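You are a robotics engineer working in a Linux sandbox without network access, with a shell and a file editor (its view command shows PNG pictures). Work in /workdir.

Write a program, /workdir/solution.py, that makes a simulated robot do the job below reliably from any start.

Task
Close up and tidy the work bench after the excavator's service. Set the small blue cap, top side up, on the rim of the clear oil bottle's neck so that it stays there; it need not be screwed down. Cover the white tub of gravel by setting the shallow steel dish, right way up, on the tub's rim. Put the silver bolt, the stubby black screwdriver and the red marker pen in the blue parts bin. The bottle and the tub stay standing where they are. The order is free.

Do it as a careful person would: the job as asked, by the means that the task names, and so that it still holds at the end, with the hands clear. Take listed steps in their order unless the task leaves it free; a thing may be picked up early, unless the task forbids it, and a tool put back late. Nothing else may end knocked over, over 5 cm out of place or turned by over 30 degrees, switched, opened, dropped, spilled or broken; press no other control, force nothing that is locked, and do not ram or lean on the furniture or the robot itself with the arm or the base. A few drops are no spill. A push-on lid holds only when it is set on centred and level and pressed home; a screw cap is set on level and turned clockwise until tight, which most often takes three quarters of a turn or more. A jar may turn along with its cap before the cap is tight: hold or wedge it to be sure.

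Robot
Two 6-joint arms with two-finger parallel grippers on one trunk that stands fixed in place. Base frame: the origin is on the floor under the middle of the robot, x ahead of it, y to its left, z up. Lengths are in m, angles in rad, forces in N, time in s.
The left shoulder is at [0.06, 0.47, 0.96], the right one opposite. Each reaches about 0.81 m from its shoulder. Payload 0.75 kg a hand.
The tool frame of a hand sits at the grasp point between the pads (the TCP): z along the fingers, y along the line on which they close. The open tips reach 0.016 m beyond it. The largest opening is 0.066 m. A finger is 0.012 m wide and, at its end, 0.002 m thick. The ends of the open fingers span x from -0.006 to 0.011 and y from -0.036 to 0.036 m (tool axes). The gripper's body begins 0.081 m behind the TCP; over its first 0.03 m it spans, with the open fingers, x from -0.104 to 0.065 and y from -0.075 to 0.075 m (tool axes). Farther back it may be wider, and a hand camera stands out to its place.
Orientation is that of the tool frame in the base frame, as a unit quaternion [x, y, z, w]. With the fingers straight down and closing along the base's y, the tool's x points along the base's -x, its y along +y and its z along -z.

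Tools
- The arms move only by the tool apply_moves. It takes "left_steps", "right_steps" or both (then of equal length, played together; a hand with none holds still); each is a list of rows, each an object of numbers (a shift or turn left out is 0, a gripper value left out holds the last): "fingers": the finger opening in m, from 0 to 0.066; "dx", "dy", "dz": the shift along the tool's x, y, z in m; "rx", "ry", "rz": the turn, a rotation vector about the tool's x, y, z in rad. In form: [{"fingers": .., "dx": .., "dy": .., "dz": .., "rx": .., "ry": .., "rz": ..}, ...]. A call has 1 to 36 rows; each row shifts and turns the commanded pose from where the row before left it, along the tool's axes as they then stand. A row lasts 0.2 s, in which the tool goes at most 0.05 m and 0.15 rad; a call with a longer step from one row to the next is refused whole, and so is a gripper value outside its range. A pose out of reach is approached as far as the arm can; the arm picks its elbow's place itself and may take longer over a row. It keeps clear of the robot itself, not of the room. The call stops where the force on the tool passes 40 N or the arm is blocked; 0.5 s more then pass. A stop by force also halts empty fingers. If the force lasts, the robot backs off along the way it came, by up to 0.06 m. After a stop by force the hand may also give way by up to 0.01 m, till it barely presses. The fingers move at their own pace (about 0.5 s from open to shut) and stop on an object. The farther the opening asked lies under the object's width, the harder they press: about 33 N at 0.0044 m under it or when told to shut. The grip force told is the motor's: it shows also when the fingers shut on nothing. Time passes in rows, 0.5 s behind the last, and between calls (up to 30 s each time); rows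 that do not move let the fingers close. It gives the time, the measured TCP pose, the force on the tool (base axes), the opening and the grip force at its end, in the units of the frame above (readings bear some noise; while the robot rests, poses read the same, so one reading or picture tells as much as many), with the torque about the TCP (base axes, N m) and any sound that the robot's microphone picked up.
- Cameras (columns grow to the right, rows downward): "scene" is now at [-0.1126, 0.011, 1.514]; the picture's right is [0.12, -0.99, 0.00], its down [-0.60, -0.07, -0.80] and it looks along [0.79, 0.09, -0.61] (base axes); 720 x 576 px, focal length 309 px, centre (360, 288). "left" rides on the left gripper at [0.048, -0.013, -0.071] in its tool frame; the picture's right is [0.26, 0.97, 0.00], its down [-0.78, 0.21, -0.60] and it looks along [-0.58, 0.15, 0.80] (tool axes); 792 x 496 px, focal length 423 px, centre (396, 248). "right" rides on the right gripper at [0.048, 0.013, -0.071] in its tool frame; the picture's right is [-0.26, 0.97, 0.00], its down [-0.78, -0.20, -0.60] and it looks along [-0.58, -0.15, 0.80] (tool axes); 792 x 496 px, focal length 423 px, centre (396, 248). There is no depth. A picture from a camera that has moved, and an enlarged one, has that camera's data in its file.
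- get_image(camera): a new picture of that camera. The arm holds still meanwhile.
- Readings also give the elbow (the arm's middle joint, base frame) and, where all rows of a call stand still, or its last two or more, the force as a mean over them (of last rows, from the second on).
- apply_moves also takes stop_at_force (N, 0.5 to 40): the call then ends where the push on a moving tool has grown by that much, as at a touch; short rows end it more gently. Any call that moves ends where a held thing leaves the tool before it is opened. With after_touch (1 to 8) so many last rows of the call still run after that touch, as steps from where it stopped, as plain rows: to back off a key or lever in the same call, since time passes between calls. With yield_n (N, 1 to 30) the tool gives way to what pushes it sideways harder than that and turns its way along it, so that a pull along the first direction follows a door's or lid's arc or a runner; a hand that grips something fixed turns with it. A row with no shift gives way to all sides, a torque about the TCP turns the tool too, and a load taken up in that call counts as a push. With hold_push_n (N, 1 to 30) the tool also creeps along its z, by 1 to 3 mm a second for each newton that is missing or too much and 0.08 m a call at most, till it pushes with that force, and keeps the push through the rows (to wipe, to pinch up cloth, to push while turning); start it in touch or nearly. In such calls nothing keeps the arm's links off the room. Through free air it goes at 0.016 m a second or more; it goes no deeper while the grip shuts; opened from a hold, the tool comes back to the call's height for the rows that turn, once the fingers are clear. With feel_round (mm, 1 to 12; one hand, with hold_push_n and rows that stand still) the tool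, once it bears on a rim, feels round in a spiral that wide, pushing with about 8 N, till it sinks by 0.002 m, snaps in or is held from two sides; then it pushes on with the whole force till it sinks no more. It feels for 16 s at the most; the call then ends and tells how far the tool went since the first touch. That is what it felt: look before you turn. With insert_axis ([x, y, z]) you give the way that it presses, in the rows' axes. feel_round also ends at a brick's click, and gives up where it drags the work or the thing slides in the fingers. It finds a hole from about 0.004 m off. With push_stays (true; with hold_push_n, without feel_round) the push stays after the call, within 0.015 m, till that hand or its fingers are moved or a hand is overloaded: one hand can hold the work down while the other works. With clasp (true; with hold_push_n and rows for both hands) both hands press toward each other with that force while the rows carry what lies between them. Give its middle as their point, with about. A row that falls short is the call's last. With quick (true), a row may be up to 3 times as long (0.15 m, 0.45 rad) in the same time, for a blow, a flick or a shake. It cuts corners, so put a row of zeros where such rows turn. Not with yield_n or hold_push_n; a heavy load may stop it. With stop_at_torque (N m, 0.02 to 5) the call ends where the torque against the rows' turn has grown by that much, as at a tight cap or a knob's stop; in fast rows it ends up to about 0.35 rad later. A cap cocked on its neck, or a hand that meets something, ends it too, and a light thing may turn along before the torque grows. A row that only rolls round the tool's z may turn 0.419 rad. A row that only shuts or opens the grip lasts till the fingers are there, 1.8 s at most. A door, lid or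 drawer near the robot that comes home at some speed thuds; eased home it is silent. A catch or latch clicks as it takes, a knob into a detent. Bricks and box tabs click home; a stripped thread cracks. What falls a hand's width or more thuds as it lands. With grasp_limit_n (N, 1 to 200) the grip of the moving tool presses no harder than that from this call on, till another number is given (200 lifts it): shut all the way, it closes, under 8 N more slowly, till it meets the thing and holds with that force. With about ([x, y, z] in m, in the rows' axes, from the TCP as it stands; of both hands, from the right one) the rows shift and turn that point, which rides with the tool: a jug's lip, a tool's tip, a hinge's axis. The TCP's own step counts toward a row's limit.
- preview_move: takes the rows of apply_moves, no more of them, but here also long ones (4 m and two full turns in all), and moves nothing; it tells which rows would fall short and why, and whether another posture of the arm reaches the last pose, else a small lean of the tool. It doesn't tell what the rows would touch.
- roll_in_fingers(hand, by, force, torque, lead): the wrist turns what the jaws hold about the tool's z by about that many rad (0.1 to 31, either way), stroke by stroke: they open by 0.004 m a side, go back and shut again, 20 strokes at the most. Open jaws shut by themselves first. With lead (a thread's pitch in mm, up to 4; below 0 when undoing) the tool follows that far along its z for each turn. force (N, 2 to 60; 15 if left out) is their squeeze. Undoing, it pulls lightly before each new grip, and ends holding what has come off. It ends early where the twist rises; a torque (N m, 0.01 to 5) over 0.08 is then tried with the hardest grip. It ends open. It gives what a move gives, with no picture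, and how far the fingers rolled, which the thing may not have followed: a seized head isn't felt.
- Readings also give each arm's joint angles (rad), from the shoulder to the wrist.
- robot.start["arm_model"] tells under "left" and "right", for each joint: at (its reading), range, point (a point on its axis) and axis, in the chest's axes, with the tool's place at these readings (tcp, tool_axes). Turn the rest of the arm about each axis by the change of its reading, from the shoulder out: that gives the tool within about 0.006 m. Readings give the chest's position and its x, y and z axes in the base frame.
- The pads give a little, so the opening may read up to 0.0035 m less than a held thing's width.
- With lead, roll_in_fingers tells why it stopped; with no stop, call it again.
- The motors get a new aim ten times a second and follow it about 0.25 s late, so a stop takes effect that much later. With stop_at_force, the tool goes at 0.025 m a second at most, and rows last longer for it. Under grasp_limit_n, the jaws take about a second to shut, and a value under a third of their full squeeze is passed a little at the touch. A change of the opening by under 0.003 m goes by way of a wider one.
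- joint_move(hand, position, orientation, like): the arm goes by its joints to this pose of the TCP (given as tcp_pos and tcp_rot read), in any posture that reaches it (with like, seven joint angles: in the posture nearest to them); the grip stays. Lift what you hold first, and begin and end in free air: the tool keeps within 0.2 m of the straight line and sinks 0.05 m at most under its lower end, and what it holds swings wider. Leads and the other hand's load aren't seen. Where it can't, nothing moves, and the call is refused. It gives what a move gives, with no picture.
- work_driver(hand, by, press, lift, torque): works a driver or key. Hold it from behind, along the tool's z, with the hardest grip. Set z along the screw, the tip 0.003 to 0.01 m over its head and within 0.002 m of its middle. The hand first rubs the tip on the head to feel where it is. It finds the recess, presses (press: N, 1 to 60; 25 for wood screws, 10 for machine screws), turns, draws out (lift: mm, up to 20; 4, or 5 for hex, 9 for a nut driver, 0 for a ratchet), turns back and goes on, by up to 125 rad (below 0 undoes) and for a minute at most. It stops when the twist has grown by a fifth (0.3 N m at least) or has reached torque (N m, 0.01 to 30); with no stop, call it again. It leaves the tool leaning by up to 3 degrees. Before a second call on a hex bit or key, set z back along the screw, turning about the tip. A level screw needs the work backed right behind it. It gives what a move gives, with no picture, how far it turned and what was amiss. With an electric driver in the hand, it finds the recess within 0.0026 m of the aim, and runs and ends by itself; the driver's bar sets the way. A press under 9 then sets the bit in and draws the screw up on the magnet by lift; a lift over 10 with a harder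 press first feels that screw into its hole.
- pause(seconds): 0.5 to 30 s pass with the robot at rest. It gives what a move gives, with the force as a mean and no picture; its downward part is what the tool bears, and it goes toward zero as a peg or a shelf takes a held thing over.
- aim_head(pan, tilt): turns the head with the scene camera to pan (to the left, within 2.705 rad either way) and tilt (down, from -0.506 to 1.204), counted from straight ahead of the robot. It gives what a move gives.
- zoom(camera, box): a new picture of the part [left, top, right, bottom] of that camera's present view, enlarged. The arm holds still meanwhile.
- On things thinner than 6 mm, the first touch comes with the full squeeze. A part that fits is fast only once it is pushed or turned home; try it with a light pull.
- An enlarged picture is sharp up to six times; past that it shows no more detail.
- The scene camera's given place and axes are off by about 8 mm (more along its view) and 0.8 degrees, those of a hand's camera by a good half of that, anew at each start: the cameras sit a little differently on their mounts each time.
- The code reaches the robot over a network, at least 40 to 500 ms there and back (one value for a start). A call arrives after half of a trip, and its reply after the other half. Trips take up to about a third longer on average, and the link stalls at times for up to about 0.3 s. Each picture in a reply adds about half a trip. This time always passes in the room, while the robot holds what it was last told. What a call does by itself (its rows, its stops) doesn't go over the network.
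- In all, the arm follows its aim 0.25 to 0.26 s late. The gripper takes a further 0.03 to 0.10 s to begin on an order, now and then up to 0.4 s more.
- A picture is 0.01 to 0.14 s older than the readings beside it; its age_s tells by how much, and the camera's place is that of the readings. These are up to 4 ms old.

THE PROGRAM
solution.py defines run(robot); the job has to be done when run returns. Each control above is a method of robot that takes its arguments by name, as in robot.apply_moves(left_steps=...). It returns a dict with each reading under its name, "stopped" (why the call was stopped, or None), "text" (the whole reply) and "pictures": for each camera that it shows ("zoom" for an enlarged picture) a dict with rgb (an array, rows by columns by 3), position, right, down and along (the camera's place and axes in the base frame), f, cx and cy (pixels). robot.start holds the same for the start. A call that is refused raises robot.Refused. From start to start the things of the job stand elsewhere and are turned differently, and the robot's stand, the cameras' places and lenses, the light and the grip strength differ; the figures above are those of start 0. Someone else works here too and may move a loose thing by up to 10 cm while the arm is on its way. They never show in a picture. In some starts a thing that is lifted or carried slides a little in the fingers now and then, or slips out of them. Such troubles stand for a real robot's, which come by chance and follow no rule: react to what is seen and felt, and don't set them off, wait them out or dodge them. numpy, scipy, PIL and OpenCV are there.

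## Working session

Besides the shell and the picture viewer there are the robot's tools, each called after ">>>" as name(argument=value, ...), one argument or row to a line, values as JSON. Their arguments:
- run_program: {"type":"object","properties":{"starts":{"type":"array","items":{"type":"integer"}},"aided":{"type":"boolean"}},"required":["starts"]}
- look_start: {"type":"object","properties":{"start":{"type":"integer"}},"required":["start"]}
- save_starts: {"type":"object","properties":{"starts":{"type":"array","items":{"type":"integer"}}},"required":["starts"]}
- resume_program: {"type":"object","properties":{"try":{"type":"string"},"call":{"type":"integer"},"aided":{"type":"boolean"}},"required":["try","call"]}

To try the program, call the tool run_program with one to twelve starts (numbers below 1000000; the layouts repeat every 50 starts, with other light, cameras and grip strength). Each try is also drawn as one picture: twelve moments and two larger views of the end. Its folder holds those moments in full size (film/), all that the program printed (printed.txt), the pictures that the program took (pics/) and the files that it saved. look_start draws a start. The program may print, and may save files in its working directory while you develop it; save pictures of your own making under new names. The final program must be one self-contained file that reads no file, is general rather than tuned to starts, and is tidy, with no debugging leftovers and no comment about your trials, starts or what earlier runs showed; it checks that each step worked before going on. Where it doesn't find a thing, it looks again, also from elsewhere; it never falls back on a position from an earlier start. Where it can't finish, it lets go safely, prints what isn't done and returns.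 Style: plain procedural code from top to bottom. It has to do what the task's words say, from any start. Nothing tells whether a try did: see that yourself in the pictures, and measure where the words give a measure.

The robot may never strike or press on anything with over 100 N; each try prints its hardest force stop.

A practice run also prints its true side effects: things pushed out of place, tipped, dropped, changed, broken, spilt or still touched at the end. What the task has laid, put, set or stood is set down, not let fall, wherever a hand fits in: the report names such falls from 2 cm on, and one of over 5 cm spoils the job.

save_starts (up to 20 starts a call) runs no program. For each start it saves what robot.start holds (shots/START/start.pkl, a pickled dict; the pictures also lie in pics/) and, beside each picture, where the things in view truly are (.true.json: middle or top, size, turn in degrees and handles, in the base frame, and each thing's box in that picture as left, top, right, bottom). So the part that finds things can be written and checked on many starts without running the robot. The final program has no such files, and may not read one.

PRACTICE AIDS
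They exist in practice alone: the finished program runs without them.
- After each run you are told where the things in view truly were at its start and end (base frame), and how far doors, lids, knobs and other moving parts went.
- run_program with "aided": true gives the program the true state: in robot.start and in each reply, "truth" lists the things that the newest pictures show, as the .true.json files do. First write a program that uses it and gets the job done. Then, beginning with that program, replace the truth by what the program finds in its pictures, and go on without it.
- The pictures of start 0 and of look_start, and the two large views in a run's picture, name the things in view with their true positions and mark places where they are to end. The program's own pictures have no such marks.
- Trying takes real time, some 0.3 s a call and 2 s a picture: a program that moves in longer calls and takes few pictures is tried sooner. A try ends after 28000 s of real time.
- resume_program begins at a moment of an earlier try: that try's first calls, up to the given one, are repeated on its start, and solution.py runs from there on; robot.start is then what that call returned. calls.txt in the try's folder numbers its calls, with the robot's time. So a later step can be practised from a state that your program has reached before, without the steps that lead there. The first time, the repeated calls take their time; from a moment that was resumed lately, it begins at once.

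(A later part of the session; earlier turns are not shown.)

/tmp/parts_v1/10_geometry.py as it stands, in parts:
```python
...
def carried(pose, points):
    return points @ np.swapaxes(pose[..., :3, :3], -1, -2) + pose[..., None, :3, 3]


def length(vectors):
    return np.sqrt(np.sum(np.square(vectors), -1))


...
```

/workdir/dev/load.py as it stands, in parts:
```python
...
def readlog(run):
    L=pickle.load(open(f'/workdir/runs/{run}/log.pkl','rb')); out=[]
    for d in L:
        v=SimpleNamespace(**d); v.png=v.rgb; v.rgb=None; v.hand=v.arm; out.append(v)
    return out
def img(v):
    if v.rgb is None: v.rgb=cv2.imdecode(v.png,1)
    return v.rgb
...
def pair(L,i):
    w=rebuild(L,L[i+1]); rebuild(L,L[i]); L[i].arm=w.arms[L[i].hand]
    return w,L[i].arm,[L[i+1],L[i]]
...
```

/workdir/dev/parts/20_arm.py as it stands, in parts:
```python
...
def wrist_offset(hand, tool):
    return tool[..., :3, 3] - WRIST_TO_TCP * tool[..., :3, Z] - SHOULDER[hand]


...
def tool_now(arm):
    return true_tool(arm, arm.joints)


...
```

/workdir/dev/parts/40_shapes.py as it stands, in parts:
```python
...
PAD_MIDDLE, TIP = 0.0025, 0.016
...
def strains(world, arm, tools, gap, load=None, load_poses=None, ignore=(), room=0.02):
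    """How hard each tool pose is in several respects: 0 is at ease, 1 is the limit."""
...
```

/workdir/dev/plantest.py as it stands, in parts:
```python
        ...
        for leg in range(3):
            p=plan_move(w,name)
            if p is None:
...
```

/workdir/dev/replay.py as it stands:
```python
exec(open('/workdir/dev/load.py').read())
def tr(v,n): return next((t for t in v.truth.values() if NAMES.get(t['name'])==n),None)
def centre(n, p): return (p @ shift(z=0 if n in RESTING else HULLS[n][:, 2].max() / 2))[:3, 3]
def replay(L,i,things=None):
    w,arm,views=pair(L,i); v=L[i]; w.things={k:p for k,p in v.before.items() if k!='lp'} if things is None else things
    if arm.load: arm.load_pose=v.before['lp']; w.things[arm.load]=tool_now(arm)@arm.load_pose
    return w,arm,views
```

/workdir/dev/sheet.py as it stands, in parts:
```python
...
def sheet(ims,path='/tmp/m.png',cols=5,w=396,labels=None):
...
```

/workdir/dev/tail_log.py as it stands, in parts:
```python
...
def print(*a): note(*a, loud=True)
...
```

>>> run_program(
  starts=[4,13,19,9],
  aided=true,
)

```text
start 4: the program ran to its end; ended at 518 s after 243 calls; force stops 0; side effects: none; picture: runs/016_start4/film.png
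truly, at the start (base frame, m): lid middle [0.49, -0.35, 0.908], turned -90.0 degrees; bottle of hydraulic oil middle [0.335, -0.176, 0.994], turned 46.0 degrees; steel parts dish middle [0.57, 0.11, 0.921], turned -90.0 degrees; tub of model gravel middle [0.503, -0.077, 0.943], turned 114.0 degrees; marker pen middle [0.433, 0.487, 0.909], turned 151.0 degrees; parts bin middle [0.438, 0.299, 0.962], turned -85.0 degrees; stubby screwdriver middle [0.35, 0.151, 0.916], turned 76.0 degrees; bolt middle [0.356, 0.021, 0.909], turned -88.0 degrees
truly, at the end (base frame, m): lid middle [0.335, -0.176, 1.086], turned -53.0 degrees; bottle of hydraulic oil middle [0.335, -0.176, 0.994], turned 46.0 degrees; steel parts dish middle [0.506, -0.078, 0.996], turned -142.0 degrees; tub of model gravel middle [0.503, -0.077, 0.943], turned 114.0 degrees; marker pen middle [0.436, 0.3, 0.913], turned 111.0 degrees; parts bin middle [0.438, 0.299, 0.962], turned -85.0 degrees; stubby screwdriver middle [0.492, 0.315, 0.92], turned 93.0 degrees; bolt middle [0.398, 0.279, 0.913], turned 96.0 degrees; left bench drawer middle [0.468, 0.365, 0.789], slid to 0.0 (shut 0.0, open 0.34)
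truly, parts that move: left bench drawer slides from 0 (shut) to 340 (open) mm: 0 at the start, 0 to 0 on the way, 0 at the end; kitchen scale tare button slides from 0 (shut) to 2 (open) mm: -0 at the start, -0 to -0 on the way, -0 at the end; charger start key slides from 0 (shut) to 2 (open) mm: -0 at the start, -0 to -0 on the way, -0 at the end; right bench drawer slides from 0 (shut) to 340 (open) mm: 0 at the start, 0 to 0 on the way, 0 at the end; oil flow dial turns from -120 (shut) to 120 (open) degrees: 0 at the start, 0 to 0 on the way, 0 at the end; transmitter power switch slides from -12 (shut) to 0 (open) mm: -0 at the start, -0 to -0 on the way, -0 at the end; right stick turns from 0 (shut) to 25 (open) degrees: 0 at the start, 0 to 0 on the way, 0 at the end; right stick sideways turns from 0 (shut) to 25 (open) degrees: -0 at the start, -0 to -0 on the way, -0 at the end
[84 t=199 c=49] Setback: the screwdriver is not in the fingers.
[243 t=514 c=115] end: real 882 views 102

start 13: the program ran to its end; ended at 546 s after 274 calls; force stops 0; side effects: none; picture: runs/016_start13/film.png
truly, at the start (base frame, m): lid middle [0.49, -0.4, 0.908], turned -90.0 degrees; bottle of hydraulic oil middle [0.517, -0.156, 0.994], turned -40.0 degrees; steel parts dish middle [0.59, 0.053, 0.921], turned -89.0 degrees; tub of model gravel middle [0.358, -0.128, 0.943], turned 129.0 degrees; marker pen middle [0.521, 0.376, 0.909], turned 21.0 degrees; parts bin middle [0.525, 0.235, 0.962], turned -87.0 degrees; stubby screwdriver middle [0.432, 0.066, 0.916], turned -2.0 degrees; bolt middle [0.341, 0.103, 0.909], turned 98.0 degrees; kitchen scale tare button middle [0.584, 0.455, 0.919], slid to -0.0 (shut 0.0, open 0.002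); left bench drawer middle [0.468, 0.315, 0.789], slid to 0.0 (shut 0.0, open 0.34); kitchen scale middle [0.67, 0.51, 0.909], turned -90.0 degrees
truly, at the end (base frame, m): lid middle [0.517, -0.156, 1.086], turned -134.0 degrees; bottle of hydraulic oil middle [0.517, -0.156, 0.994], turned -40.0 degrees; steel parts dish middle [0.361, -0.129, 0.996], turned -126.0 degrees; tub of model gravel middle [0.358, -0.128, 0.943], turned 129.0 degrees; marker pen middle [0.532, 0.267, 0.913], turned -178.0 degrees; parts bin middle [0.524, 0.244, 0.962], turned -87.0 degrees; stubby screwdriver middle [0.511, 0.223, 0.927], turned -96.0 degrees; left bench drawer middle [0.468, 0.315, 0.789], slid to 0.0 (shut 0.0, open 0.34); kitchen scale middle [0.67, 0.51, 0.909], turned -90.0 degrees
truly, parts that move: kitchen scale tare button slides from 0 (shut) to 2 (open) mm: -0 at the start, -0 to -0 on the way, -0 at the end; left bench drawer slides from 0 (shut) to 340 (open) mm: 0 at the start, 0 to 0 on the way, 0 at the end; charger start key slides from 0 (shut) to 2 (open) mm: -0 at the start, -0 to -0 on the way, -0 at the end; right bench drawer slides from 0 (shut) to 340 (open) mm: 0 at the start, 0 to 0 on the way, 0 at the end; oil flow dial turns from -120 (shut) to 120 (open) degrees: 0 at the start, 0 to 0 on the way, 0 at the end; right stick turns from 0 (shut) to 25 (open) degrees: 0 at the start, 0 to 0 on the way, 0 at the end; right stick sideways turns from 0 (shut) to 25 (open) degrees: -0 at the start, -0 to -0 on the way, -0 at the end; right track lever turns from 0 (shut) to 25 (open) degrees: 0 at the start, 0 to 0 on the way, 0 at the end
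[152 t=319 c=95] Setback: the left arm was stopped: stopped in row 10 (left hand): the held thing left the tool; the commanded pose is now the measured one.
[274 t=545 c=156] end: real 1013 views 111

start 19: the program ran to its end; ended at 398 s after 173 calls; force stops 0; side effects: none; picture: runs/016_start19/film.png
truly, at the start (base frame, m): lid middle [0.54, -0.4, 0.908], turned -90.0 degrees; bottle of hydraulic oil middle [0.576, -0.252, 0.994], turned -12.0 degrees; steel parts dish middle [0.646, 0.05, 0.921], turned -92.0 degrees; tub of model gravel middle [0.45, 0.0, 0.943], turned 95.0 degrees; marker pen middle [0.526, 0.554, 0.909], turned 150.0 degrees; parts bin middle [0.534, 0.281, 0.962], turned -78.0 degrees; stubby screwdriver middle [0.394, 0.12, 0.916], turned 165.0 degrees; bolt middle [0.507, 0.15, 0.909], turned 163.0 degrees
truly, at the end (base frame, m): lid middle [0.576, -0.252, 1.086], turned -68.0 degrees; bottle of hydraulic oil middle [0.576, -0.252, 0.994], turned -12.0 degrees; steel parts dish middle [0.453, -0.001, 0.996], turned -97.0 degrees; tub of model gravel middle [0.45, 0.0, 0.943], turned 95.0 degrees; marker pen middle [0.558, 0.291, 0.913], turned 128.0 degrees; parts bin middle [0.534, 0.281, 0.962], turned -78.0 degrees; stubby screwdriver middle [0.51, 0.266, 0.92], turned 103.0 degrees; bolt middle [0.507, 0.15, 0.909], turned 163.0 degrees
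truly, parts that move: kitchen scale tare button slides from 0 (shut) to 2 (open) mm: -0 at the start, -0 to -0 on the way, -0 at the end; left bench drawer slides from 0 (shut) to 340 (open) mm: 0 at the start, 0 to 0 on the way, 0 at the end; charger start key slides from 0 (shut) to 2 (open) mm: -0 at the start, -0 to -0 on the way, -0 at the end; right bench drawer slides from 0 (shut) to 340 (open) mm: 0 at the start, 0 to 0 on the way, 0 at the end; oil flow dial turns from -120 (shut) to 120 (open) degrees: 0 at the start, 0 to 0 on the way, 0 at the end; right stick turns from 0 (shut) to 25 (open) degrees: 0 at the start, 0 to 0 on the way, 0 at the end; right stick sideways turns from 0 (shut) to 25 (open) degrees: -0 at the start, -0 to -0 on the way, -0 at the end; right track lever turns from 0 (shut) to 25 (open) degrees: 0 at the start, 0 to 0 on the way, 0 at the end
[173 t=397 c=245] Not done: the bolt is not in the bin.
[173 t=397 c=245] end: real 862 views 74

start 9: the program ran to its end; ended at 694 s after 286 calls; force stops 0; side effects: none; picture: runs/016_start9/film.png
truly, at the start (base frame, m): lid middle [0.49, -0.55, 0.908], turned -90.0 degrees; bottle of hydraulic oil middle [0.529, -0.434, 0.994], turned -85.0 degrees; steel parts dish middle [0.57, -0.09, 0.921], turned -90.0 degrees; tub of model gravel middle [0.43, -0.298, 0.943], turned -105.0 degrees; marker pen middle [0.367, 0.395, 0.909], turned 82.0 degrees; parts bin middle [0.486, 0.146, 0.962], turned 91.0 degrees; stubby screwdriver middle [0.341, 0.008, 0.916], turned -17.0 degrees; bolt middle [0.366, -0.187, 0.909], turned 164.0 degrees
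truly, at the end (base frame, m): lid middle [0.529, -0.434, 1.086], turned -132.0 degrees; bottle of hydraulic oil middle [0.529, -0.434, 0.994], turned -85.0 degrees; steel parts dish middle [0.433, -0.3, 0.996], turned -98.0 degrees; tub of model gravel middle [0.43, -0.298, 0.943], turned -105.0 degrees; marker pen middle [0.49, 0.146, 0.913], turned -99.0 degrees; parts bin middle [0.486, 0.146, 0.962], turned 91.0 degrees; bolt middle [0.553, 0.107, 0.912], turned -9.0 degrees; right bench drawer middle [0.468, -0.42, 0.789], slid to 0.0 (shut 0.0, open 0.34)
truly, parts that move: right bench drawer slides from 0 (shut) to 340 (open) mm: 0 at the start, 0 to 0 on the way, 0 at the end; left bench drawer slides from 0 (shut) to 340 (open) mm: 0 at the start, 0 to 0 on the way, 0 at the end; kitchen scale tare button slides from 0 (shut) to 2 (open) mm: -0 at the start, -0 to -0 on the way, -0 at the end; charger start key slides from 0 (shut) to 2 (open) mm: -0 at the start, -0 to -0 on the way, -0 at the end; oil flow dial turns from -120 (shut) to 120 (open) degrees: 0 at the start, 0 to 0 on the way, 0 at the end; right stick turns from 0 (shut) to 25 (open) degrees: 0 at the start, 0 to 0 on the way, 0 at the end; right stick sideways turns from 0 (shut) to 25 (open) degrees: -0 at the start, -0 to -0 on the way, -0 at the end; right track lever turns from 0 (shut) to 25 (open) degrees: 0 at the start, 0 to 0 on the way, 0 at the end
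[250 t=628 c=181] Setback: the cap did not stay where it was put.
[286 t=690 c=195] end: real 1268 views 130
```

```bash
cd /workdir; cat > dev/show.sh <<'E'
#!/bin/bash
# show.sh run from to
grep -v '  settle' /workdir/runs/$1/notes.txt | sed -n "${2:-1},${3:-999}p" | sed 's/  */ /g; s/\[ /[/g; s/ \]/]/g; s/ c=[0-9]*//' | cut -c1-${4:-230}
E
chmod +x dev/show.sh; dev/show.sh 016_start13 11
```

```text
[41 t=67] PLAN marker left bin cost 5.53 worst 0.97 lean 16.00
[42 t=99] fingers 29.0 -> 29.1
[45 t=107] look 15 tcp [557. 396. 1027.] gap 29.1 | marker 0.27/0.6 0.26/0.9 moved 0.4mm 0d err [5.6 -3. 0.] z 909 tilt 0 
[48 t=113] look 17 tcp [566. 395. 947.] gap 29.1 | marker 0.24/1.0 0.23/0.9 moved 0.0mm 0d err [5.6 -3. 0.] z 909 tilt 0 
[51 t=116] look 19 tcp [568. 391. 926.] gap 29.1 | marker 0.30/1.0 0.21/0.8 moved 0.4mm 0d err [5.2 -2.9 0.] z 909 tilt 0 
[53 t=120] fingers 0.0 -> 19.1
[56 t=122] look 21 tcp [567. 390. 942.] gap 19.1 | bin 0.06/0.1 0.39/1.0 moved 1.1mm 0d err [4.6 -4.3 0.5] z 962 tilt 0 | marker 0.01/0.4 0.23/0.8 moved 0.4mm 1d err [5.5 -3.5 -0.5] z 931 tilt 1 
[59 t=132] look 23 tcp [526. 278. 1071.] gap 19.0 | bin 0.06/0.2 0.29/0.8 moved 0.0mm 0d err [4.6 -4.3 0.5] z 962 tilt 0 | marker -0.02/0.4 0.14/0.8 moved 1.4mm 1d err [5.5 -6.2 1.] z 1057 tilt 7 
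[64 t=146] look 25 tcp [498. 246. 950.] gap 19.0 | bin 0.02/0.0 0.17/0.8 moved 0.7mm 0d err [5. -4.9 0.5] z 962 tilt 0 | marker 0.04/0.4 -0.03/0.2 moved 0.9mm 0d err [5.5 -5.5 0.9] z 928 tilt 13 
[66 t=150] fingers 29.0 -> 29.0
[70 t=154] look 27 tcp [499. 244. 1000.] gap 29.0 | marker 0.21/0.8 0.20/0.7 moved 1.2mm 0d err [5. -5.8 1.] z 913 tilt 0 
[70 t=154] PLAN screwdriver left bin cost 2.26 worst 0.60 lean 19.00
[71 t=160] fingers 45.0 -> 45.1
[75 t=170] look 29 tcp [401. 60. 1034.] gap 45.1 | screwdriver 0.38/0.9 0.24/1.0 moved 0.4mm 0d err [4.4 -4.5 -3.] z 916 tilt 0 
[78 t=175] look 31 tcp [397. 61. 952.] gap 45.1 | screwdriver 0.28/0.7 0.00/0.0 moved 1.0mm 0d err [4.3 -3.5 -3.] z 916 tilt 0 
[81 t=178] look 33 tcp [399. 62. 926.] gap 45.1 | screwdriver 0.18/0.7 0.00/0.0 moved 0.0mm 0d err [4.3 -3.5 -3.] z 916 tilt 0 
[83 t=181] fingers 0.0 -> 35.0
[86 t=182] look 35 tcp [398. 65. 942.] gap 35.0 | bin 0.00/0.0 0.23/0.6 moved 0.0mm 0d err [5. -3.9 0.5] z 962 tilt 0 | screwdriver 0.17/0.5 0.00/0.0 moved 1.4mm 1d err [3.9 -3.4 -3.8] z 937 tilt 1 
[90 t=199] look 37 tcp [509. 253. 1092.] gap 33.2 | bin 0.02/0.2 0.32/0.9 moved 0.0mm 0d err [5. -3.9 0.5] z 962 tilt 0 | screwdriver 0.18/0.5 0.21/0.6 moved 1.9mm 5d err [6. -3.1 -2.3] z 1070 tilt 43 
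[93 t=207] look 39 tcp [517. 245. 949.] gap 33.2 | bin 0.00/0.0 0.22/0.8 moved 0.0mm 0d err [5. -3.9 0.5] z 962 tilt 0 | screwdriver 0.11/0.4 0.06/0.7 moved 2.5mm 3d err [4.8 -4.6 -0.9] z 933 tilt 20 
[95 t=213] fingers 45.0 -> 45.6
[99 t=218] look 41 tcp [516. 244. 1000.] gap 45.6 | screwdriver 0.03/0.6 -0.48/0.9 moved 0.0mm 0d err [1.2 1.9 -9.] z 927 tilt 16 
[99 t=218] PLAN bolt left bin ends cost 2.73 worst 0.96 lean 8.00
[100 t=226] fingers 66.0 -> 66.0
[103 t=231] look 43 tcp [346. 99. 1029.] gap 66.0 | bolt 0.22/0.9 0.28/1.0 moved 0.0mm 0d err [3.6 -3.6 -1.7] z 909 tilt 0 
[106 t=236] look 45 tcp [345. 100. 950.] gap 66.0 | bolt 0.37/1.0 0.23/0.9 moved 0.0mm 0d err [3.6 -3.6 -1.7] z 909 tilt 0 
[110 t=240] look 47 tcp [346. 99. 920.] gap 66.0 | bolt 0.29/1.0 0.06/0.0 moved 0.7mm 1d err [4.2 -3.4 -1.7] z 909 tilt 0 
[114 t=247] fingers 0.0 -> 56.4
[117 t=248] look 49 tcp [346. 102. 942.] gap 56.4 | bin 0.02/0.2 0.16/0.5 moved 0.0mm 0d err [5. -3.9 0.5] z 962 tilt 0 | bolt 0.34/0.8 0.09/0.0 moved 3.7mm 2d err [6.5 -3.9 -4.3] z 933 tilt 0 
[120 t=258] look 51 tcp [513. 203. 1057.] gap 55.9 | bin 0.07/0.1 0.26/0.8 moved 0.0mm 0d err [5. -3.9 0.5] z 962 tilt 0 | bolt 0.32/0.8 0.19/0.5 moved 2.6mm 8d err [3.9 -6.4 -1.6] z 1044 tilt 18 
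[123 t=266] look 53 tcp [506. 183. 935.] gap 55.9 | bin -0.02/0.0 0.15/0.8 moved 0.0mm 0d err [5. -3.9 0.5] z 962 tilt 0 | bolt 0.10/0.7 -0.13/0.3 moved 0.0mm 0d err [3.6 -6.8 -0.7] z 922 tilt 25 
[130 t=277] fingers 66.0 -> 65.4
[134 t=285] look 55 tcp [505. 207. 949.] gap 66.2 | bolt 0.06/0.2 0.04/0.2 moved 18.1mm 147d err [-14.2 -6.5 -4.7] z 917 tilt 13 | ALSO bin 12mm err [-1.7 -4.9 0.5] z 962 tilt 0 | ALSO marker 12mm err [0.2 -7.7 1.] z 913 tilt 16 |
[134 t=285] PLAN dish left tub cost 0.72 worst 0.45 lean 35.00
[135 t=294] fingers 26.0 -> 26.0
[138 t=298] look 57 tcp [514. 25. 1051.] gap 26.0 | dish -0.02/0.1 0.16/0.6 moved 0.0mm 0d err [3.5 -6.2 0.] z 921 tilt 0 
[142 t=304] look 59 tcp [515. 35. 963.] gap 26.0 | dish 0.16/0.4 0.04/0.4 moved 0.5mm 0d err [3.9 -5.8 0.] z 921 tilt 0 
[146 t=309] look 61 tcp [521. 34. 945.] gap 26.0 | dish 0.10/0.3 0.02/0.3 moved 0.0mm 0d err [3.9 -5.8 0.] z 921 tilt 0 
[148 t=312] fingers 0.0 -> 4.5
[151 t=315] look 63 tcp [524. 39. 952.] gap 4.0 | tub 0.00/0.0 0.35/1.0 moved 0.0mm 0d err [2.4 -4.3 -0.5] z 943 tilt 0 | dish 0.15/0.2 -0.01/0.4 moved 7.1mm 5d err [3.9 -5.9 -0.7] z 927 tilt 6 
[152 t=319] TEXT stopped in row 10 (left hand): the held thing left the tool; the commanded pose is now the measured one []
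[152 t=319] Setback: the left arm was stopped: stopped in row 10 (left hand): the held thing left the tool; the commanded pose is now the measured one.
[153 t=320] fingers 26.0 -> 26.1
[181 t=362] search screwdriver -0.71/1.6 err [-5.4 -2.2 -9.] z 927 tilt 16
[181 t=362] stock set() {'marker': True, 'screwdriver': True, 'bolt': True, 'dish': False, 'cap': False}
[181 t=362] PLAN dish left tub cost 0.71 worst 0.46 lean 35.00
[182 t=386] fingers 26.0 -> 26.1
[185 t=391] look 73 tcp [495. 26. 1043.] gap 26.1 | dish 0.02/0.2 0.17/0.6 moved 0.0mm 0d err [3.6 -5.7 0.] z 921 tilt 0 
[188 t=396] look 75 tcp [493. 24. 966.] gap 26.1 | dish 0.15/0.4 0.04/0.3 moved 0.6mm 0d err [4. -5.3 0.] z 921 tilt 0 
[191 t=398] look 77 tcp [501. 27. 942.] gap 26.1 | dish 0.09/0.3 0.04/0.3 moved 0.0mm 0d err [4. -5.3 0.] z 921 tilt 0 
[195 t=404] fingers 0.0 -> 5.1
[198 t=406] look 79 tcp [505. 26. 958.] gap 3.9 | tub 0.00/0.0 0.34/1.0 moved 0.0mm 0d err [2.4 -4.3 -0.5] z 943 tilt 0 | dish 0.17/0.2 -0.01/0.3 moved 7.2mm 5d err [2.9 -5.6 -1.1] z 932 tilt 5 
[201 t=412] look 81 tcp [345. -80. 1094.] gap 3.9 | tub 0.14/0.2 0.35/1.0 moved 0.7mm 0d err [3. -4.7 -0.5] z 943 tilt 0 | dish 0.11/0.3 0.12/0.3 moved 0.5mm 1d err [1.4 -4.6 -0.7] z 1079 tilt 9 
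[204 t=418] look 83 tcp [298. -101. 1039.] gap 4.5 | tub -0.01/0.1 0.20/0.5 moved 1.2mm 0d err [4. -5.2 -0.5] z 943 tilt 0 | dish 0.15/0.2 0.03/0.4 moved 0.0mm 0d err [1.9 -3.3 -0.7] z 1019 tilt 3 
[207 t=425] fingers 26.0 -> 26.1
[211 t=431] look 85 tcp [290. -97. 1081.] gap 26.1 | dish 0.17/0.5 0.15/0.6 moved 1.8mm 0d err [2.5 -5.3 0.] z 996 tilt 0 
[211 t=431] PLAN cap right bottle cost 0.19 worst 0.32 lean 32.00
[213 t=439] fingers 50.0 -> 50.0
[216 t=446] look 87 tcp [487. -413. 1029.] gap 50.0 | cap 0.45/1.0 0.39/1.0 moved 0.2mm 0d err [0.1 -6. 0.] z 908 tilt 0 
[219 t=450] look 89 tcp [487. -413. 946.] gap 50.0 | cap 0.44/1.0 0.27/0.8 moved 0.0mm 0d err [0.1 -6. 0.] z 908 tilt 0 
[222 t=452] look 91 tcp [487. -414. 920.] gap 50.0 | cap 0.37/1.0 0.13/0.5 moved 0.0mm 0d err [0.1 -6. 0.] z 908 tilt 0 
[224 t=456] fingers 0.0 -> 32.1
[227 t=458] look 93 tcp [487. -413. 942.] gap 32.1 | bottle 0.00/0.0 0.23/0.8 moved 0.0mm 0d err [3. -6.2 0.] z 994 tilt 0 | cap 0.26/0.6 0.16/0.4 moved 0.5mm 0d err [0.5 -5.7 0.1] z 932 tilt 0 
[231 t=471] look 95 tcp [523. -245. 1121.] gap 32.1 | bottle 0.17/0.8 0.24/0.8 moved 0.0mm 0d err [3. -6.2 0.] z 994 tilt 0 | cap 0.28/0.7 0.09/0.4 moved 0.4mm 0d err [1.4 -6.1 0.5] z 1109 tilt 41 | ALSO bin 8mm err [-8.1 -10.4 0.
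[235 t=486] look 97 tcp [514. -165. 1118.] gap 32.1 | bottle 0.00/0.0 0.29/0.8 moved 0.0mm 0d err [3. -6.2 0.] z 994 tilt 0 | cap 0.27/0.6 0.12/0.3 moved 0.5mm 1d err [3.2 -6.4 0.8] z 1107 tilt 1 
[240 t=491] look 99 tcp [513. -164. 1112.] gap 32.1 | bottle 0.02/0.1 0.29/0.8 moved 0.4mm 0d err [2.8 -5.9 0.] z 994 tilt 0 | cap 0.27/0.6 0.11/0.3 moved 0.0mm 0d err [2.8 -6.5 0.3] z 1101 tilt 0 
[243 t=495] fingers 50.0 -> 50.2
[247 t=500] look 101 tcp [513. -166. 1163.] gap 50.2 | cap 0.45/1.0 0.27/1.0 moved 1.0mm 1d err [2.6 -6. 1.] z 1086 tilt 0 
[274 t=545] search screwdriver -0.71/1.6 err [-0.9 -2.3 -9.] z 927 tilt 16
[274 t=545] stock set() {'marker': True, 'screwdriver': True, 'bolt': True, 'dish': True, 'cap': True}
[274 t=545] end: real 1013 views 111
```

View /workdir/runs/016_start13/film.png

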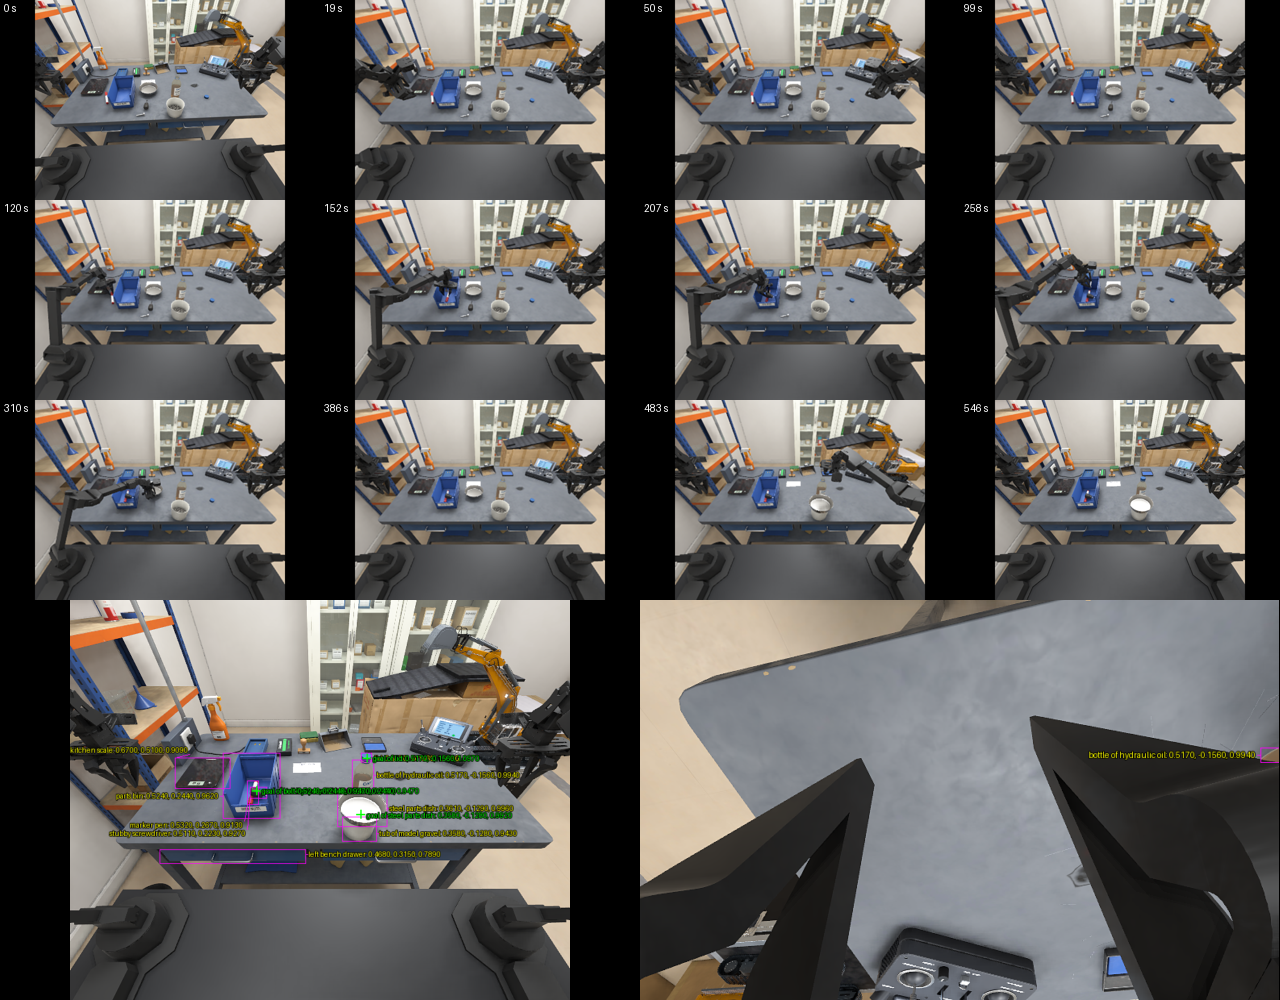

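```bash
cd /workdir; dev/show.sh 016_start4 19 36 200; echo; dev/show.sh 016_start19 | grep PLAN;  echo; dev/show.sh 016_start9 | grep -A40 'PLAN cap' | cut -c1-200; echo; grep -h 'settle' runs/016_start13/notes.txt | sed -n 14,24p
```

```text
[63 t=153] look 25 tcp [427. 315. 934.] gap 15.7 | bin -0.02/0.0 0.16/0.9 moved 0.0mm 0d err [-2.8 1.2 0.5] z 962 tilt 0 | marker 0.09/0.1 0.10/0.2 moved 0.4mm 1d err [-2.8 -0.7 0.2] z 923 tilt 4 
[65 t=157] fingers 29.0 -> 28.5
[69 t=162] look 27 tcp [425. 316. 994.] gap 28.5 | marker 0.18/0.5 0.23/0.5 moved 0.0mm 0d err [-3.8 -0.5 1.] z 913 tilt 0 
[69 t=162] PLAN screwdriver left bin cost 1.45 worst 0.84 lean 15.00
[70 t=168] fingers 45.0 -> 44.6
[74 t=180] look 29 tcp [330. 120. 1034.] gap 44.6 | screwdriver 0.16/0.7 0.17/1.0 moved 0.0mm 0d err [-1.8 0.6 -3.] z 916 tilt 0 
[77 t=185] look 31 tcp [330. 121. 948.] gap 44.6 | screwdriver 0.20/0.7 0.00/0.0 moved 0.3mm 1d err [-1.5 0.6 -3.] z 916 tilt 0 
[81 t=190] look 33 tcp [336. 118. 928.] gap 44.6 | screwdriver 0.19/0.7 0.07/0.1 moved 0.9mm 1d err [-2.4 0.5 -3.] z 916 tilt 0 
[83 t=197] fingers 0.0 -> 33.3
[84 t=199] Setback: the screwdriver is not in the fingers.
[85 t=200] fingers 45.0 -> 45.5
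[113 t=248] stock set() {'marker': True, 'screwdriver': False, 'bolt': False, 'dish': False, 'cap': False}
[113 t=248] PLAN screwdriver left bin cost 1.23 worst 0.76 lean 16.00
[114 t=258] fingers 45.0 -> 45.5
[117 t=265] look 43 tcp [357. 110. 1033.] gap 45.5 | screwdriver 0.12/0.3 0.15/1.0 moved 0.8mm 1d err [-3.4 0.6 -3.] z 916 tilt 22 
[120 t=271] look 45 tcp [358. 112. 949.] gap 45.5 | screwdriver 0.21/0.7 0.05/0.8 moved 0.0mm 0d err [-3.4 0.6 -3.] z 916 tilt 22 
[124 t=277] look 47 tcp [351. 114. 927.] gap 45.5 | screwdriver 0.19/0.7 -0.01/0.5 moved 0.0mm 0d err [-3.4 0.6 -3.] z 916 tilt 22 
[126 t=282] fingers 0.0 -> 34.0

[41 t=69] PLAN marker left bin cost 3.02 worst 0.97 lean 3.00
[68 t=146] PLAN screwdriver left bin cost 1.31 worst 0.66 lean 20.00
[97 t=200] PLAN bolt NONE [(np.float64(24.7), np.float64(1.37), 5), (np.float64(23.4), np.float64(1.37), 3), (np.float64(22.4), np.float64(1.32), 5), (np.float64(22.4), np.float64(1.37), 3), (np.float64(24.9), np.float64(1.31), 5)
[97 t=200] PLAN dish left tub cost 1.84 worst 0.97 lean 40.00
[126 t=272] PLAN bolt NONE [(np.float64(40.1), np.float64(1.87), 5), (np.float64(25.0), np.float64(1.34), 3), (np.float64(43.3), np.float64(1.87), 5), (np.float64(23.9), np.float64(1.34), 3), (np.float64(40.7), np.float64(1.87), 5
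[126 t=272] PLAN cap right bottle cost 0.28 worst 0.33 lean 32.00
[166 t=359] PLAN bolt NONE [(np.float64(43.6), np.float64(1.88), 5), (np.float64(24.2), np.float64(1.34), 3), (np.float64(43.2), np.float64(1.87), 5), (np.float64(23.7), np.float64(1.34), 3), (np.float64(40.7), np.float64(1.87), 5
[166 t=359] PLAN bolt NONE [(np.float64(42.3), np.float64(1.87), 5), (np.float64(24.3), np.float64(1.34), 3), (np.float64(42.9), np.float64(1.87), 5), (np.float64(24.9), np.float64(1.34), 3), (np.float64(40.0), np.float64(1.87), 5
[173 t=397] PLAN bolt NONE [(np.float64(43.6), np.float64(1.87), 5), (np.float64(24.1), np.float64(1.34), 3), (np.float64(43.0), np.float64(1.87), 5), (np.float64(24.5), np.float64(1.34), 3), (np.float64(42.6), np.float64(1.87), 5
[173 t=397] PLAN bolt NONE [(np.float64(43.8), np.float64(1.88), 5), (np.float64(23.7), np.float64(1.34), 3), (np.float64(42.9), np.float64(1.87), 5), (np.float64(23.7), np.float64(1.34), 3), (np.float64(39.1), np.float64(1.87), 5

[208 t=536] PLAN cap right bottle cost 0.03 worst 0.17 lean 17.00
[209 t=541] fingers 50.0 -> 50.3
[213 t=554] look 97 tcp [488. -556. 1031.] gap 50.3 | cap 0.43/1.0 0.38/1.0 moved 0.0mm 0d err [3.1 -0.4 0.] z 908 tilt 0 
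[216 t=559] look 99 tcp [489. -554. 949.] gap 50.3 | cap 0.42/1.0 0.27/0.8 moved 0.0mm 0d err [3.1 -0.4 0.] z 908 tilt 0 
[219 t=563] look 101 tcp [489. -555. 922.] gap 50.3 | cap 0.42/1.0 0.15/0.4 moved 0.0mm 0d err [3.1 -0.4 0.] z 908 tilt 0 
[223 t=570] fingers 0.0 -> 32.4
[226 t=572] look 103 tcp [488. -552. 944.] gap 32.4 | bottle 0.00/0.0 0.24/0.8 moved 0.0mm 0d err [4. -0.8 0.] z 994 tilt 0 | cap 0.30/0.7 0.09/0.3 moved 1.5mm 4d err [3.4 -0.8 0.5] z 934 tilt 0 
[229 t=581] look 105 tcp [505. -508. 1124.] gap 32.4 | bottle 0.23/0.6 0.19/0.8 moved 0.9mm 0d err [3.4 -0.3 0.] z 994 tilt 0 | cap 0.27/0.7 0.14/0.5 moved 0.4mm 2d err [3.1 -1. 0.2] z 1114 tilt 27 
[234 t=603] look 107 tcp [527. -427. 1116.] gap 32.4 | bottle 0.11/0.3 0.26/0.8 moved 0.0mm 0d err [3.4 -0.3 0.] z 994 tilt 0 | cap 0.20/0.7 0.24/0.5 moved 0.8mm 2d err [3.9 0.2 0.4] z 1106 tilt 3 
[237 t=608] look 109 tcp [526. -431. 1121.] gap 32.4 | bottle 0.22/0.3 0.26/0.8 moved 0.0mm 0d err [3.4 -0.3 0.] z 994 tilt 0 | cap 0.16/0.6 0.21/0.5 moved 1.4mm 4d err [3.2 -0.6 0.8] z 1111 tilt 2 
[240 t=612] look 111 tcp [527. -431. 1119.] gap 32.4 | bottle 0.24/0.3 0.27/0.8 moved 0.3mm 0d err [3.2 0. 0.] z 994 tilt 0 | cap 0.18/0.7 0.25/0.5 moved 1.1mm 3d err [3.1 -0.3 0.9] z 1108 tilt 4 
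[244 t=618] look 113 tcp [527. -430. 1109.] gap 32.4 | bottle 0.19/0.3 0.26/0.8 moved 0.2mm 0d err [3.4 -0.1 0.] z 994 tilt 0 | cap 0.17/0.6 0.27/0.5 moved 0.0mm 0d err [3.8 0.3 0.3] z 1099 tilt 1 
[246 t=623] fingers 50.0 -> 50.3
[250 t=628] look 115 tcp [527. -432. 1165.] gap 50.3 | cap 0.37/1.0 0.18/1.0 moved 4.6mm 22d err [3. -0.6 0.] z 1090 tilt 23 
[250 t=628] Setback: the cap did not stay where it was put.
[251 t=631] fingers 50.0 -> 50.3
[251 t=631] PLAN cap right bottle cost 0.03 worst 0.17 lean 38.00
[252 t=634] fingers 50.0 -> 50.3
[255 t=639] look 117 tcp [527. -419. 1124.] gap 50.3 | cap 0.35/1.0 0.11/0.7 moved 0.0mm 0d err [3. -0.6 0.] z 1090 tilt 23 
[259 t=645] look 119 tcp [526. -422. 1102.] gap 50.3 | cap 0.38/1.0 0.08/0.3 moved 0.0mm 0d err [3. -0.6 0.] z 1090 tilt 23 
[261 t=650] fingers 0.0 -> 32.6
[264 t=653] look 121 tcp [523. -424. 1126.] gap 32.6 | bottle 0.05/0.0 0.17/0.6 moved 0.0mm 0d err [3.4 -0.1 0.] z 994 tilt 0 | cap 0.29/0.8 0.03/0.2 moved 2.3mm 2d err [3.3 -0.4 0.3] z 1117 tilt 23 
[267 t=662] look 123 tcp [527. -430. 1118.] gap 32.6 | bottle 0.12/0.2 0.26/0.8 moved 0.2mm 0d err [3.5 -0.2 0.] z 994 tilt 0 | cap 0.20/0.8 0.25/0.5 moved 1.0mm 3d err [4.5 -0.7 0.3] z 1106 tilt 2 
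[271 t=668] look 125 tcp [526. -430. 1112.] gap 32.6 | bottle 0.19/0.2 0.28/0.8 moved 0.3mm 0d err [3.2 -0.1 0.] z 994 tilt 0 | cap 0.13/0.8 0.28/0.5 moved 0.3mm 0d err [3.4 -0.9 0.3] z 1100 tilt 2 
[275 t=676] fingers 50.0 -> 49.5
[279 t=681] look 127 tcp [525. -429. 1167.] gap 49.5 | cap 0.45/1.0 0.36/1.0 moved 1.3mm 1d err [3.2 -0.2 1.2] z 1086 tilt 0 
[286 t=690] stock set() {'marker': True, 'screwdriver': True, 'bolt': True, 'dish': True, 'cap': True}
[286 t=690] end: real 1268 views 130

[121 t=266 c=79]     settle [-2.9  0.5 -2.2]
[129 t=276 c=82]     settle [-3.1 -0.1 -2.4]
[140 t=304 c=91]     settle [ 2.9 -0.9  2.9]
[143 t=307 c=92]     settle [0.7 0.9 0.5]
[147 t=311 c=93]     settle [ 0.8 -0.5 -0.7]
[186 t=396 c=119]     settle [-0.6 -2.   0.7]
[188 t=396 c=120]     settle [-0.6 -2.1  0.8]
[194 t=403 c=121]     settle [-1.3  2.3 -0.4]
[202 t=418 c=125]     settle [-0.4  1.6 -3.6]
[206 t=423 c=127]     settle [ 0.2  0.4 -0. ]
[217 t=450 c=130]     settle [-0.1 -0.8  0.5]
```

```bash
cd /workdir/dev; sed -n 80,88p ../runs/016_start4/calls.txt; grep -n 'settle' ../runs/016_start4/notes.txt | sed -n 6,10p;  python - <<'E'
exec(open('replay.py').read())
L=readlog('016_start4'); ims=[]
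for i in (33,47,49): ims.append(img(L[i]))
M=readlog('016_start13')
for i in (61,63,79): ims.append(img(M[i]))
sheet(ims,3,520) if False else None
rows=[np.hstack([cv2.resize(x,(528,330),interpolation=cv2.INTER_AREA) for x in ims[k:k+3]]) for k in (0,3)]
cv2.imwrite('/tmp/m.png',np.vstack(rows)[...,::-1])
for i in (33,47,49):
    w,arm,views=pair(L,i); T=np.linalg.inv(w.things['screwdriver'])@tool_now(arm); print(i,'tips in thing',carried(T,np.array([[PAD_MIDDLE,0,TIP]]))*1000, T[:3,Z])
E
sed -i 's/plan_move(w,name)/plan_move(w,name,1.3)/' plantest.py; ls ../shots | tr '\n' ' '
```

```text
80 190.5 s get_image
81 191.1 s zoom
82 194.9 s apply_moves
83 196.7 s apply_moves
84 199.0 s apply_moves
85 200.2 s apply_moves
86 202.2 s apply_moves
87 207.5 s apply_moves
88 207.9 s zoom
30:[75 t=185 c=45]     settle [ 0.4 -1.3  2.8]
32:[78 t=189 c=47]     settle [-0.3 -0.2  1.8]
34:[82 t=195 c=49]     settle [ 1.1 -1.1  0. ]
42:[118 t=271 c=58]     settle [0.5 0.4 3.1]
44:[121 t=275 c=59]     settle [-0.4 -0.1 -1.7]
33 tips in thing [[-30.533  -0.007  -3.247]] [ 0.259 -0.21  -0.943]
47 tips in thing [[-31.216   2.136  -4.351]] [ 0.156  0.278 -0.948]
49 tips in thing [[-31.664   2.063  -7.256]] [ 0.152  0.277 -0.949]
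0 1 10 11 12 13 14 15 16 17 18 19 2 20 21 22 23 24 25 26 27 28 29 3 30 31 32 33 34 35 36 37 38 39 4 5 6 7 8 9 
```

View /tmp/m.png

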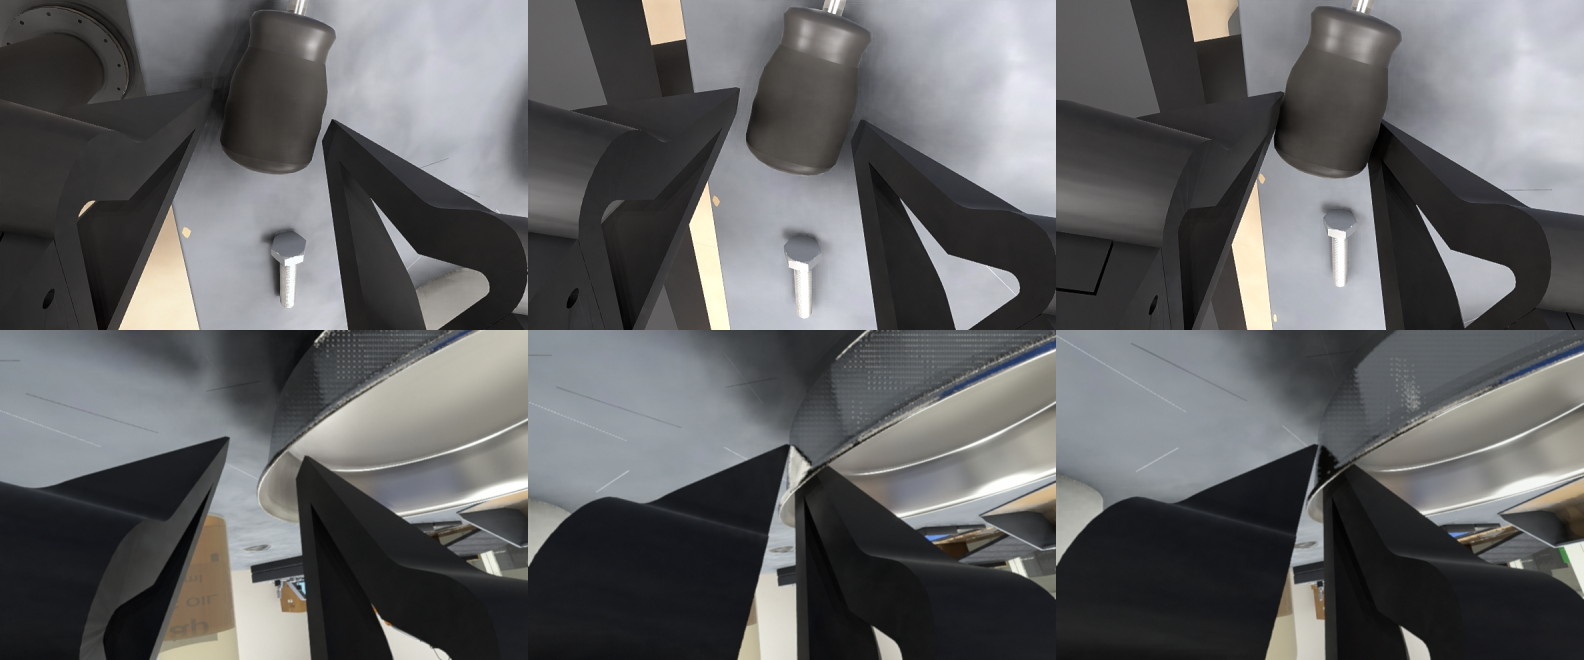

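```bash
cd /workdir/dev; python - <<'E'
exec(open('replay.py').read())
M=readlog('016_start13'); ims=[]
for i in (39,40,41,42,53,54,55,56):
    im=img(M[i]); ims.append(cv2.resize(im,(400,int(400*im.shape[0]/im.shape[1])),interpolation=cv2.INTER_AREA))
ims=[np.pad(x,((0,320-x.shape[0]),(0,0),(0,0))) for x in ims]
cv2.imwrite('/tmp/m.png',np.vstack([np.hstack(ims[:4]),np.hstack(ims[4:])])[...,::-1])
for i in (39,41,51,53,55):
    w,arm,views=pair(M,i); t=tool_now(arm); print(i,arm.joints,t[:3,3],t[:3,Z],t[:3,Y],strains(w,arm,t[None],arm.gap,ignore=[]) , length(wrist_offset('left',t)))
E
(timeout 570 python plantest.py 'range(24,40)' > /tmp/plan24.txt &) 
```

```text
39 [-0.437  0.733  0.971 -0.035  1.43  -1.943] [0.517 0.245 0.949] [-0.002 -0.079 -0.997] [-0.995  0.095 -0.005] [[0.    0.    1.268 0.   ]] 0.5370657680080575
41 [-0.458  0.748  0.775  0.01   1.64  -1.946] [0.516 0.244 1.   ] [-0.01  -0.027 -1.   ] [-0.992  0.125  0.007] [[0.344 0.    0.    0.   ]] 0.562130836259687
51 [-0.445  0.598  0.873 -0.219  1.428  1.087] [0.513 0.203 1.057] [ 0.128 -0.338 -0.932] [0.992 0.028 0.126] [[0.092 0.    1.188 0.   ]] 0.5506070505223835
53 [-0.393  0.741  1.098 -0.514  1.243  1.38 ] [0.506 0.183 0.935] [-0.075 -0.502 -0.862] [ 0.996 -0.082 -0.038] [[0.    0.    1.188 0.   ]] 0.5185382832143147
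55 [-0.393  0.762  0.974 -0.364  1.427  1.291] [0.505 0.207 0.949] [-0.132 -0.363 -0.922] [ 0.989 -0.106 -0.1  ] [[0.    0.    1.013 0.   ]] 0.537011864733185
```

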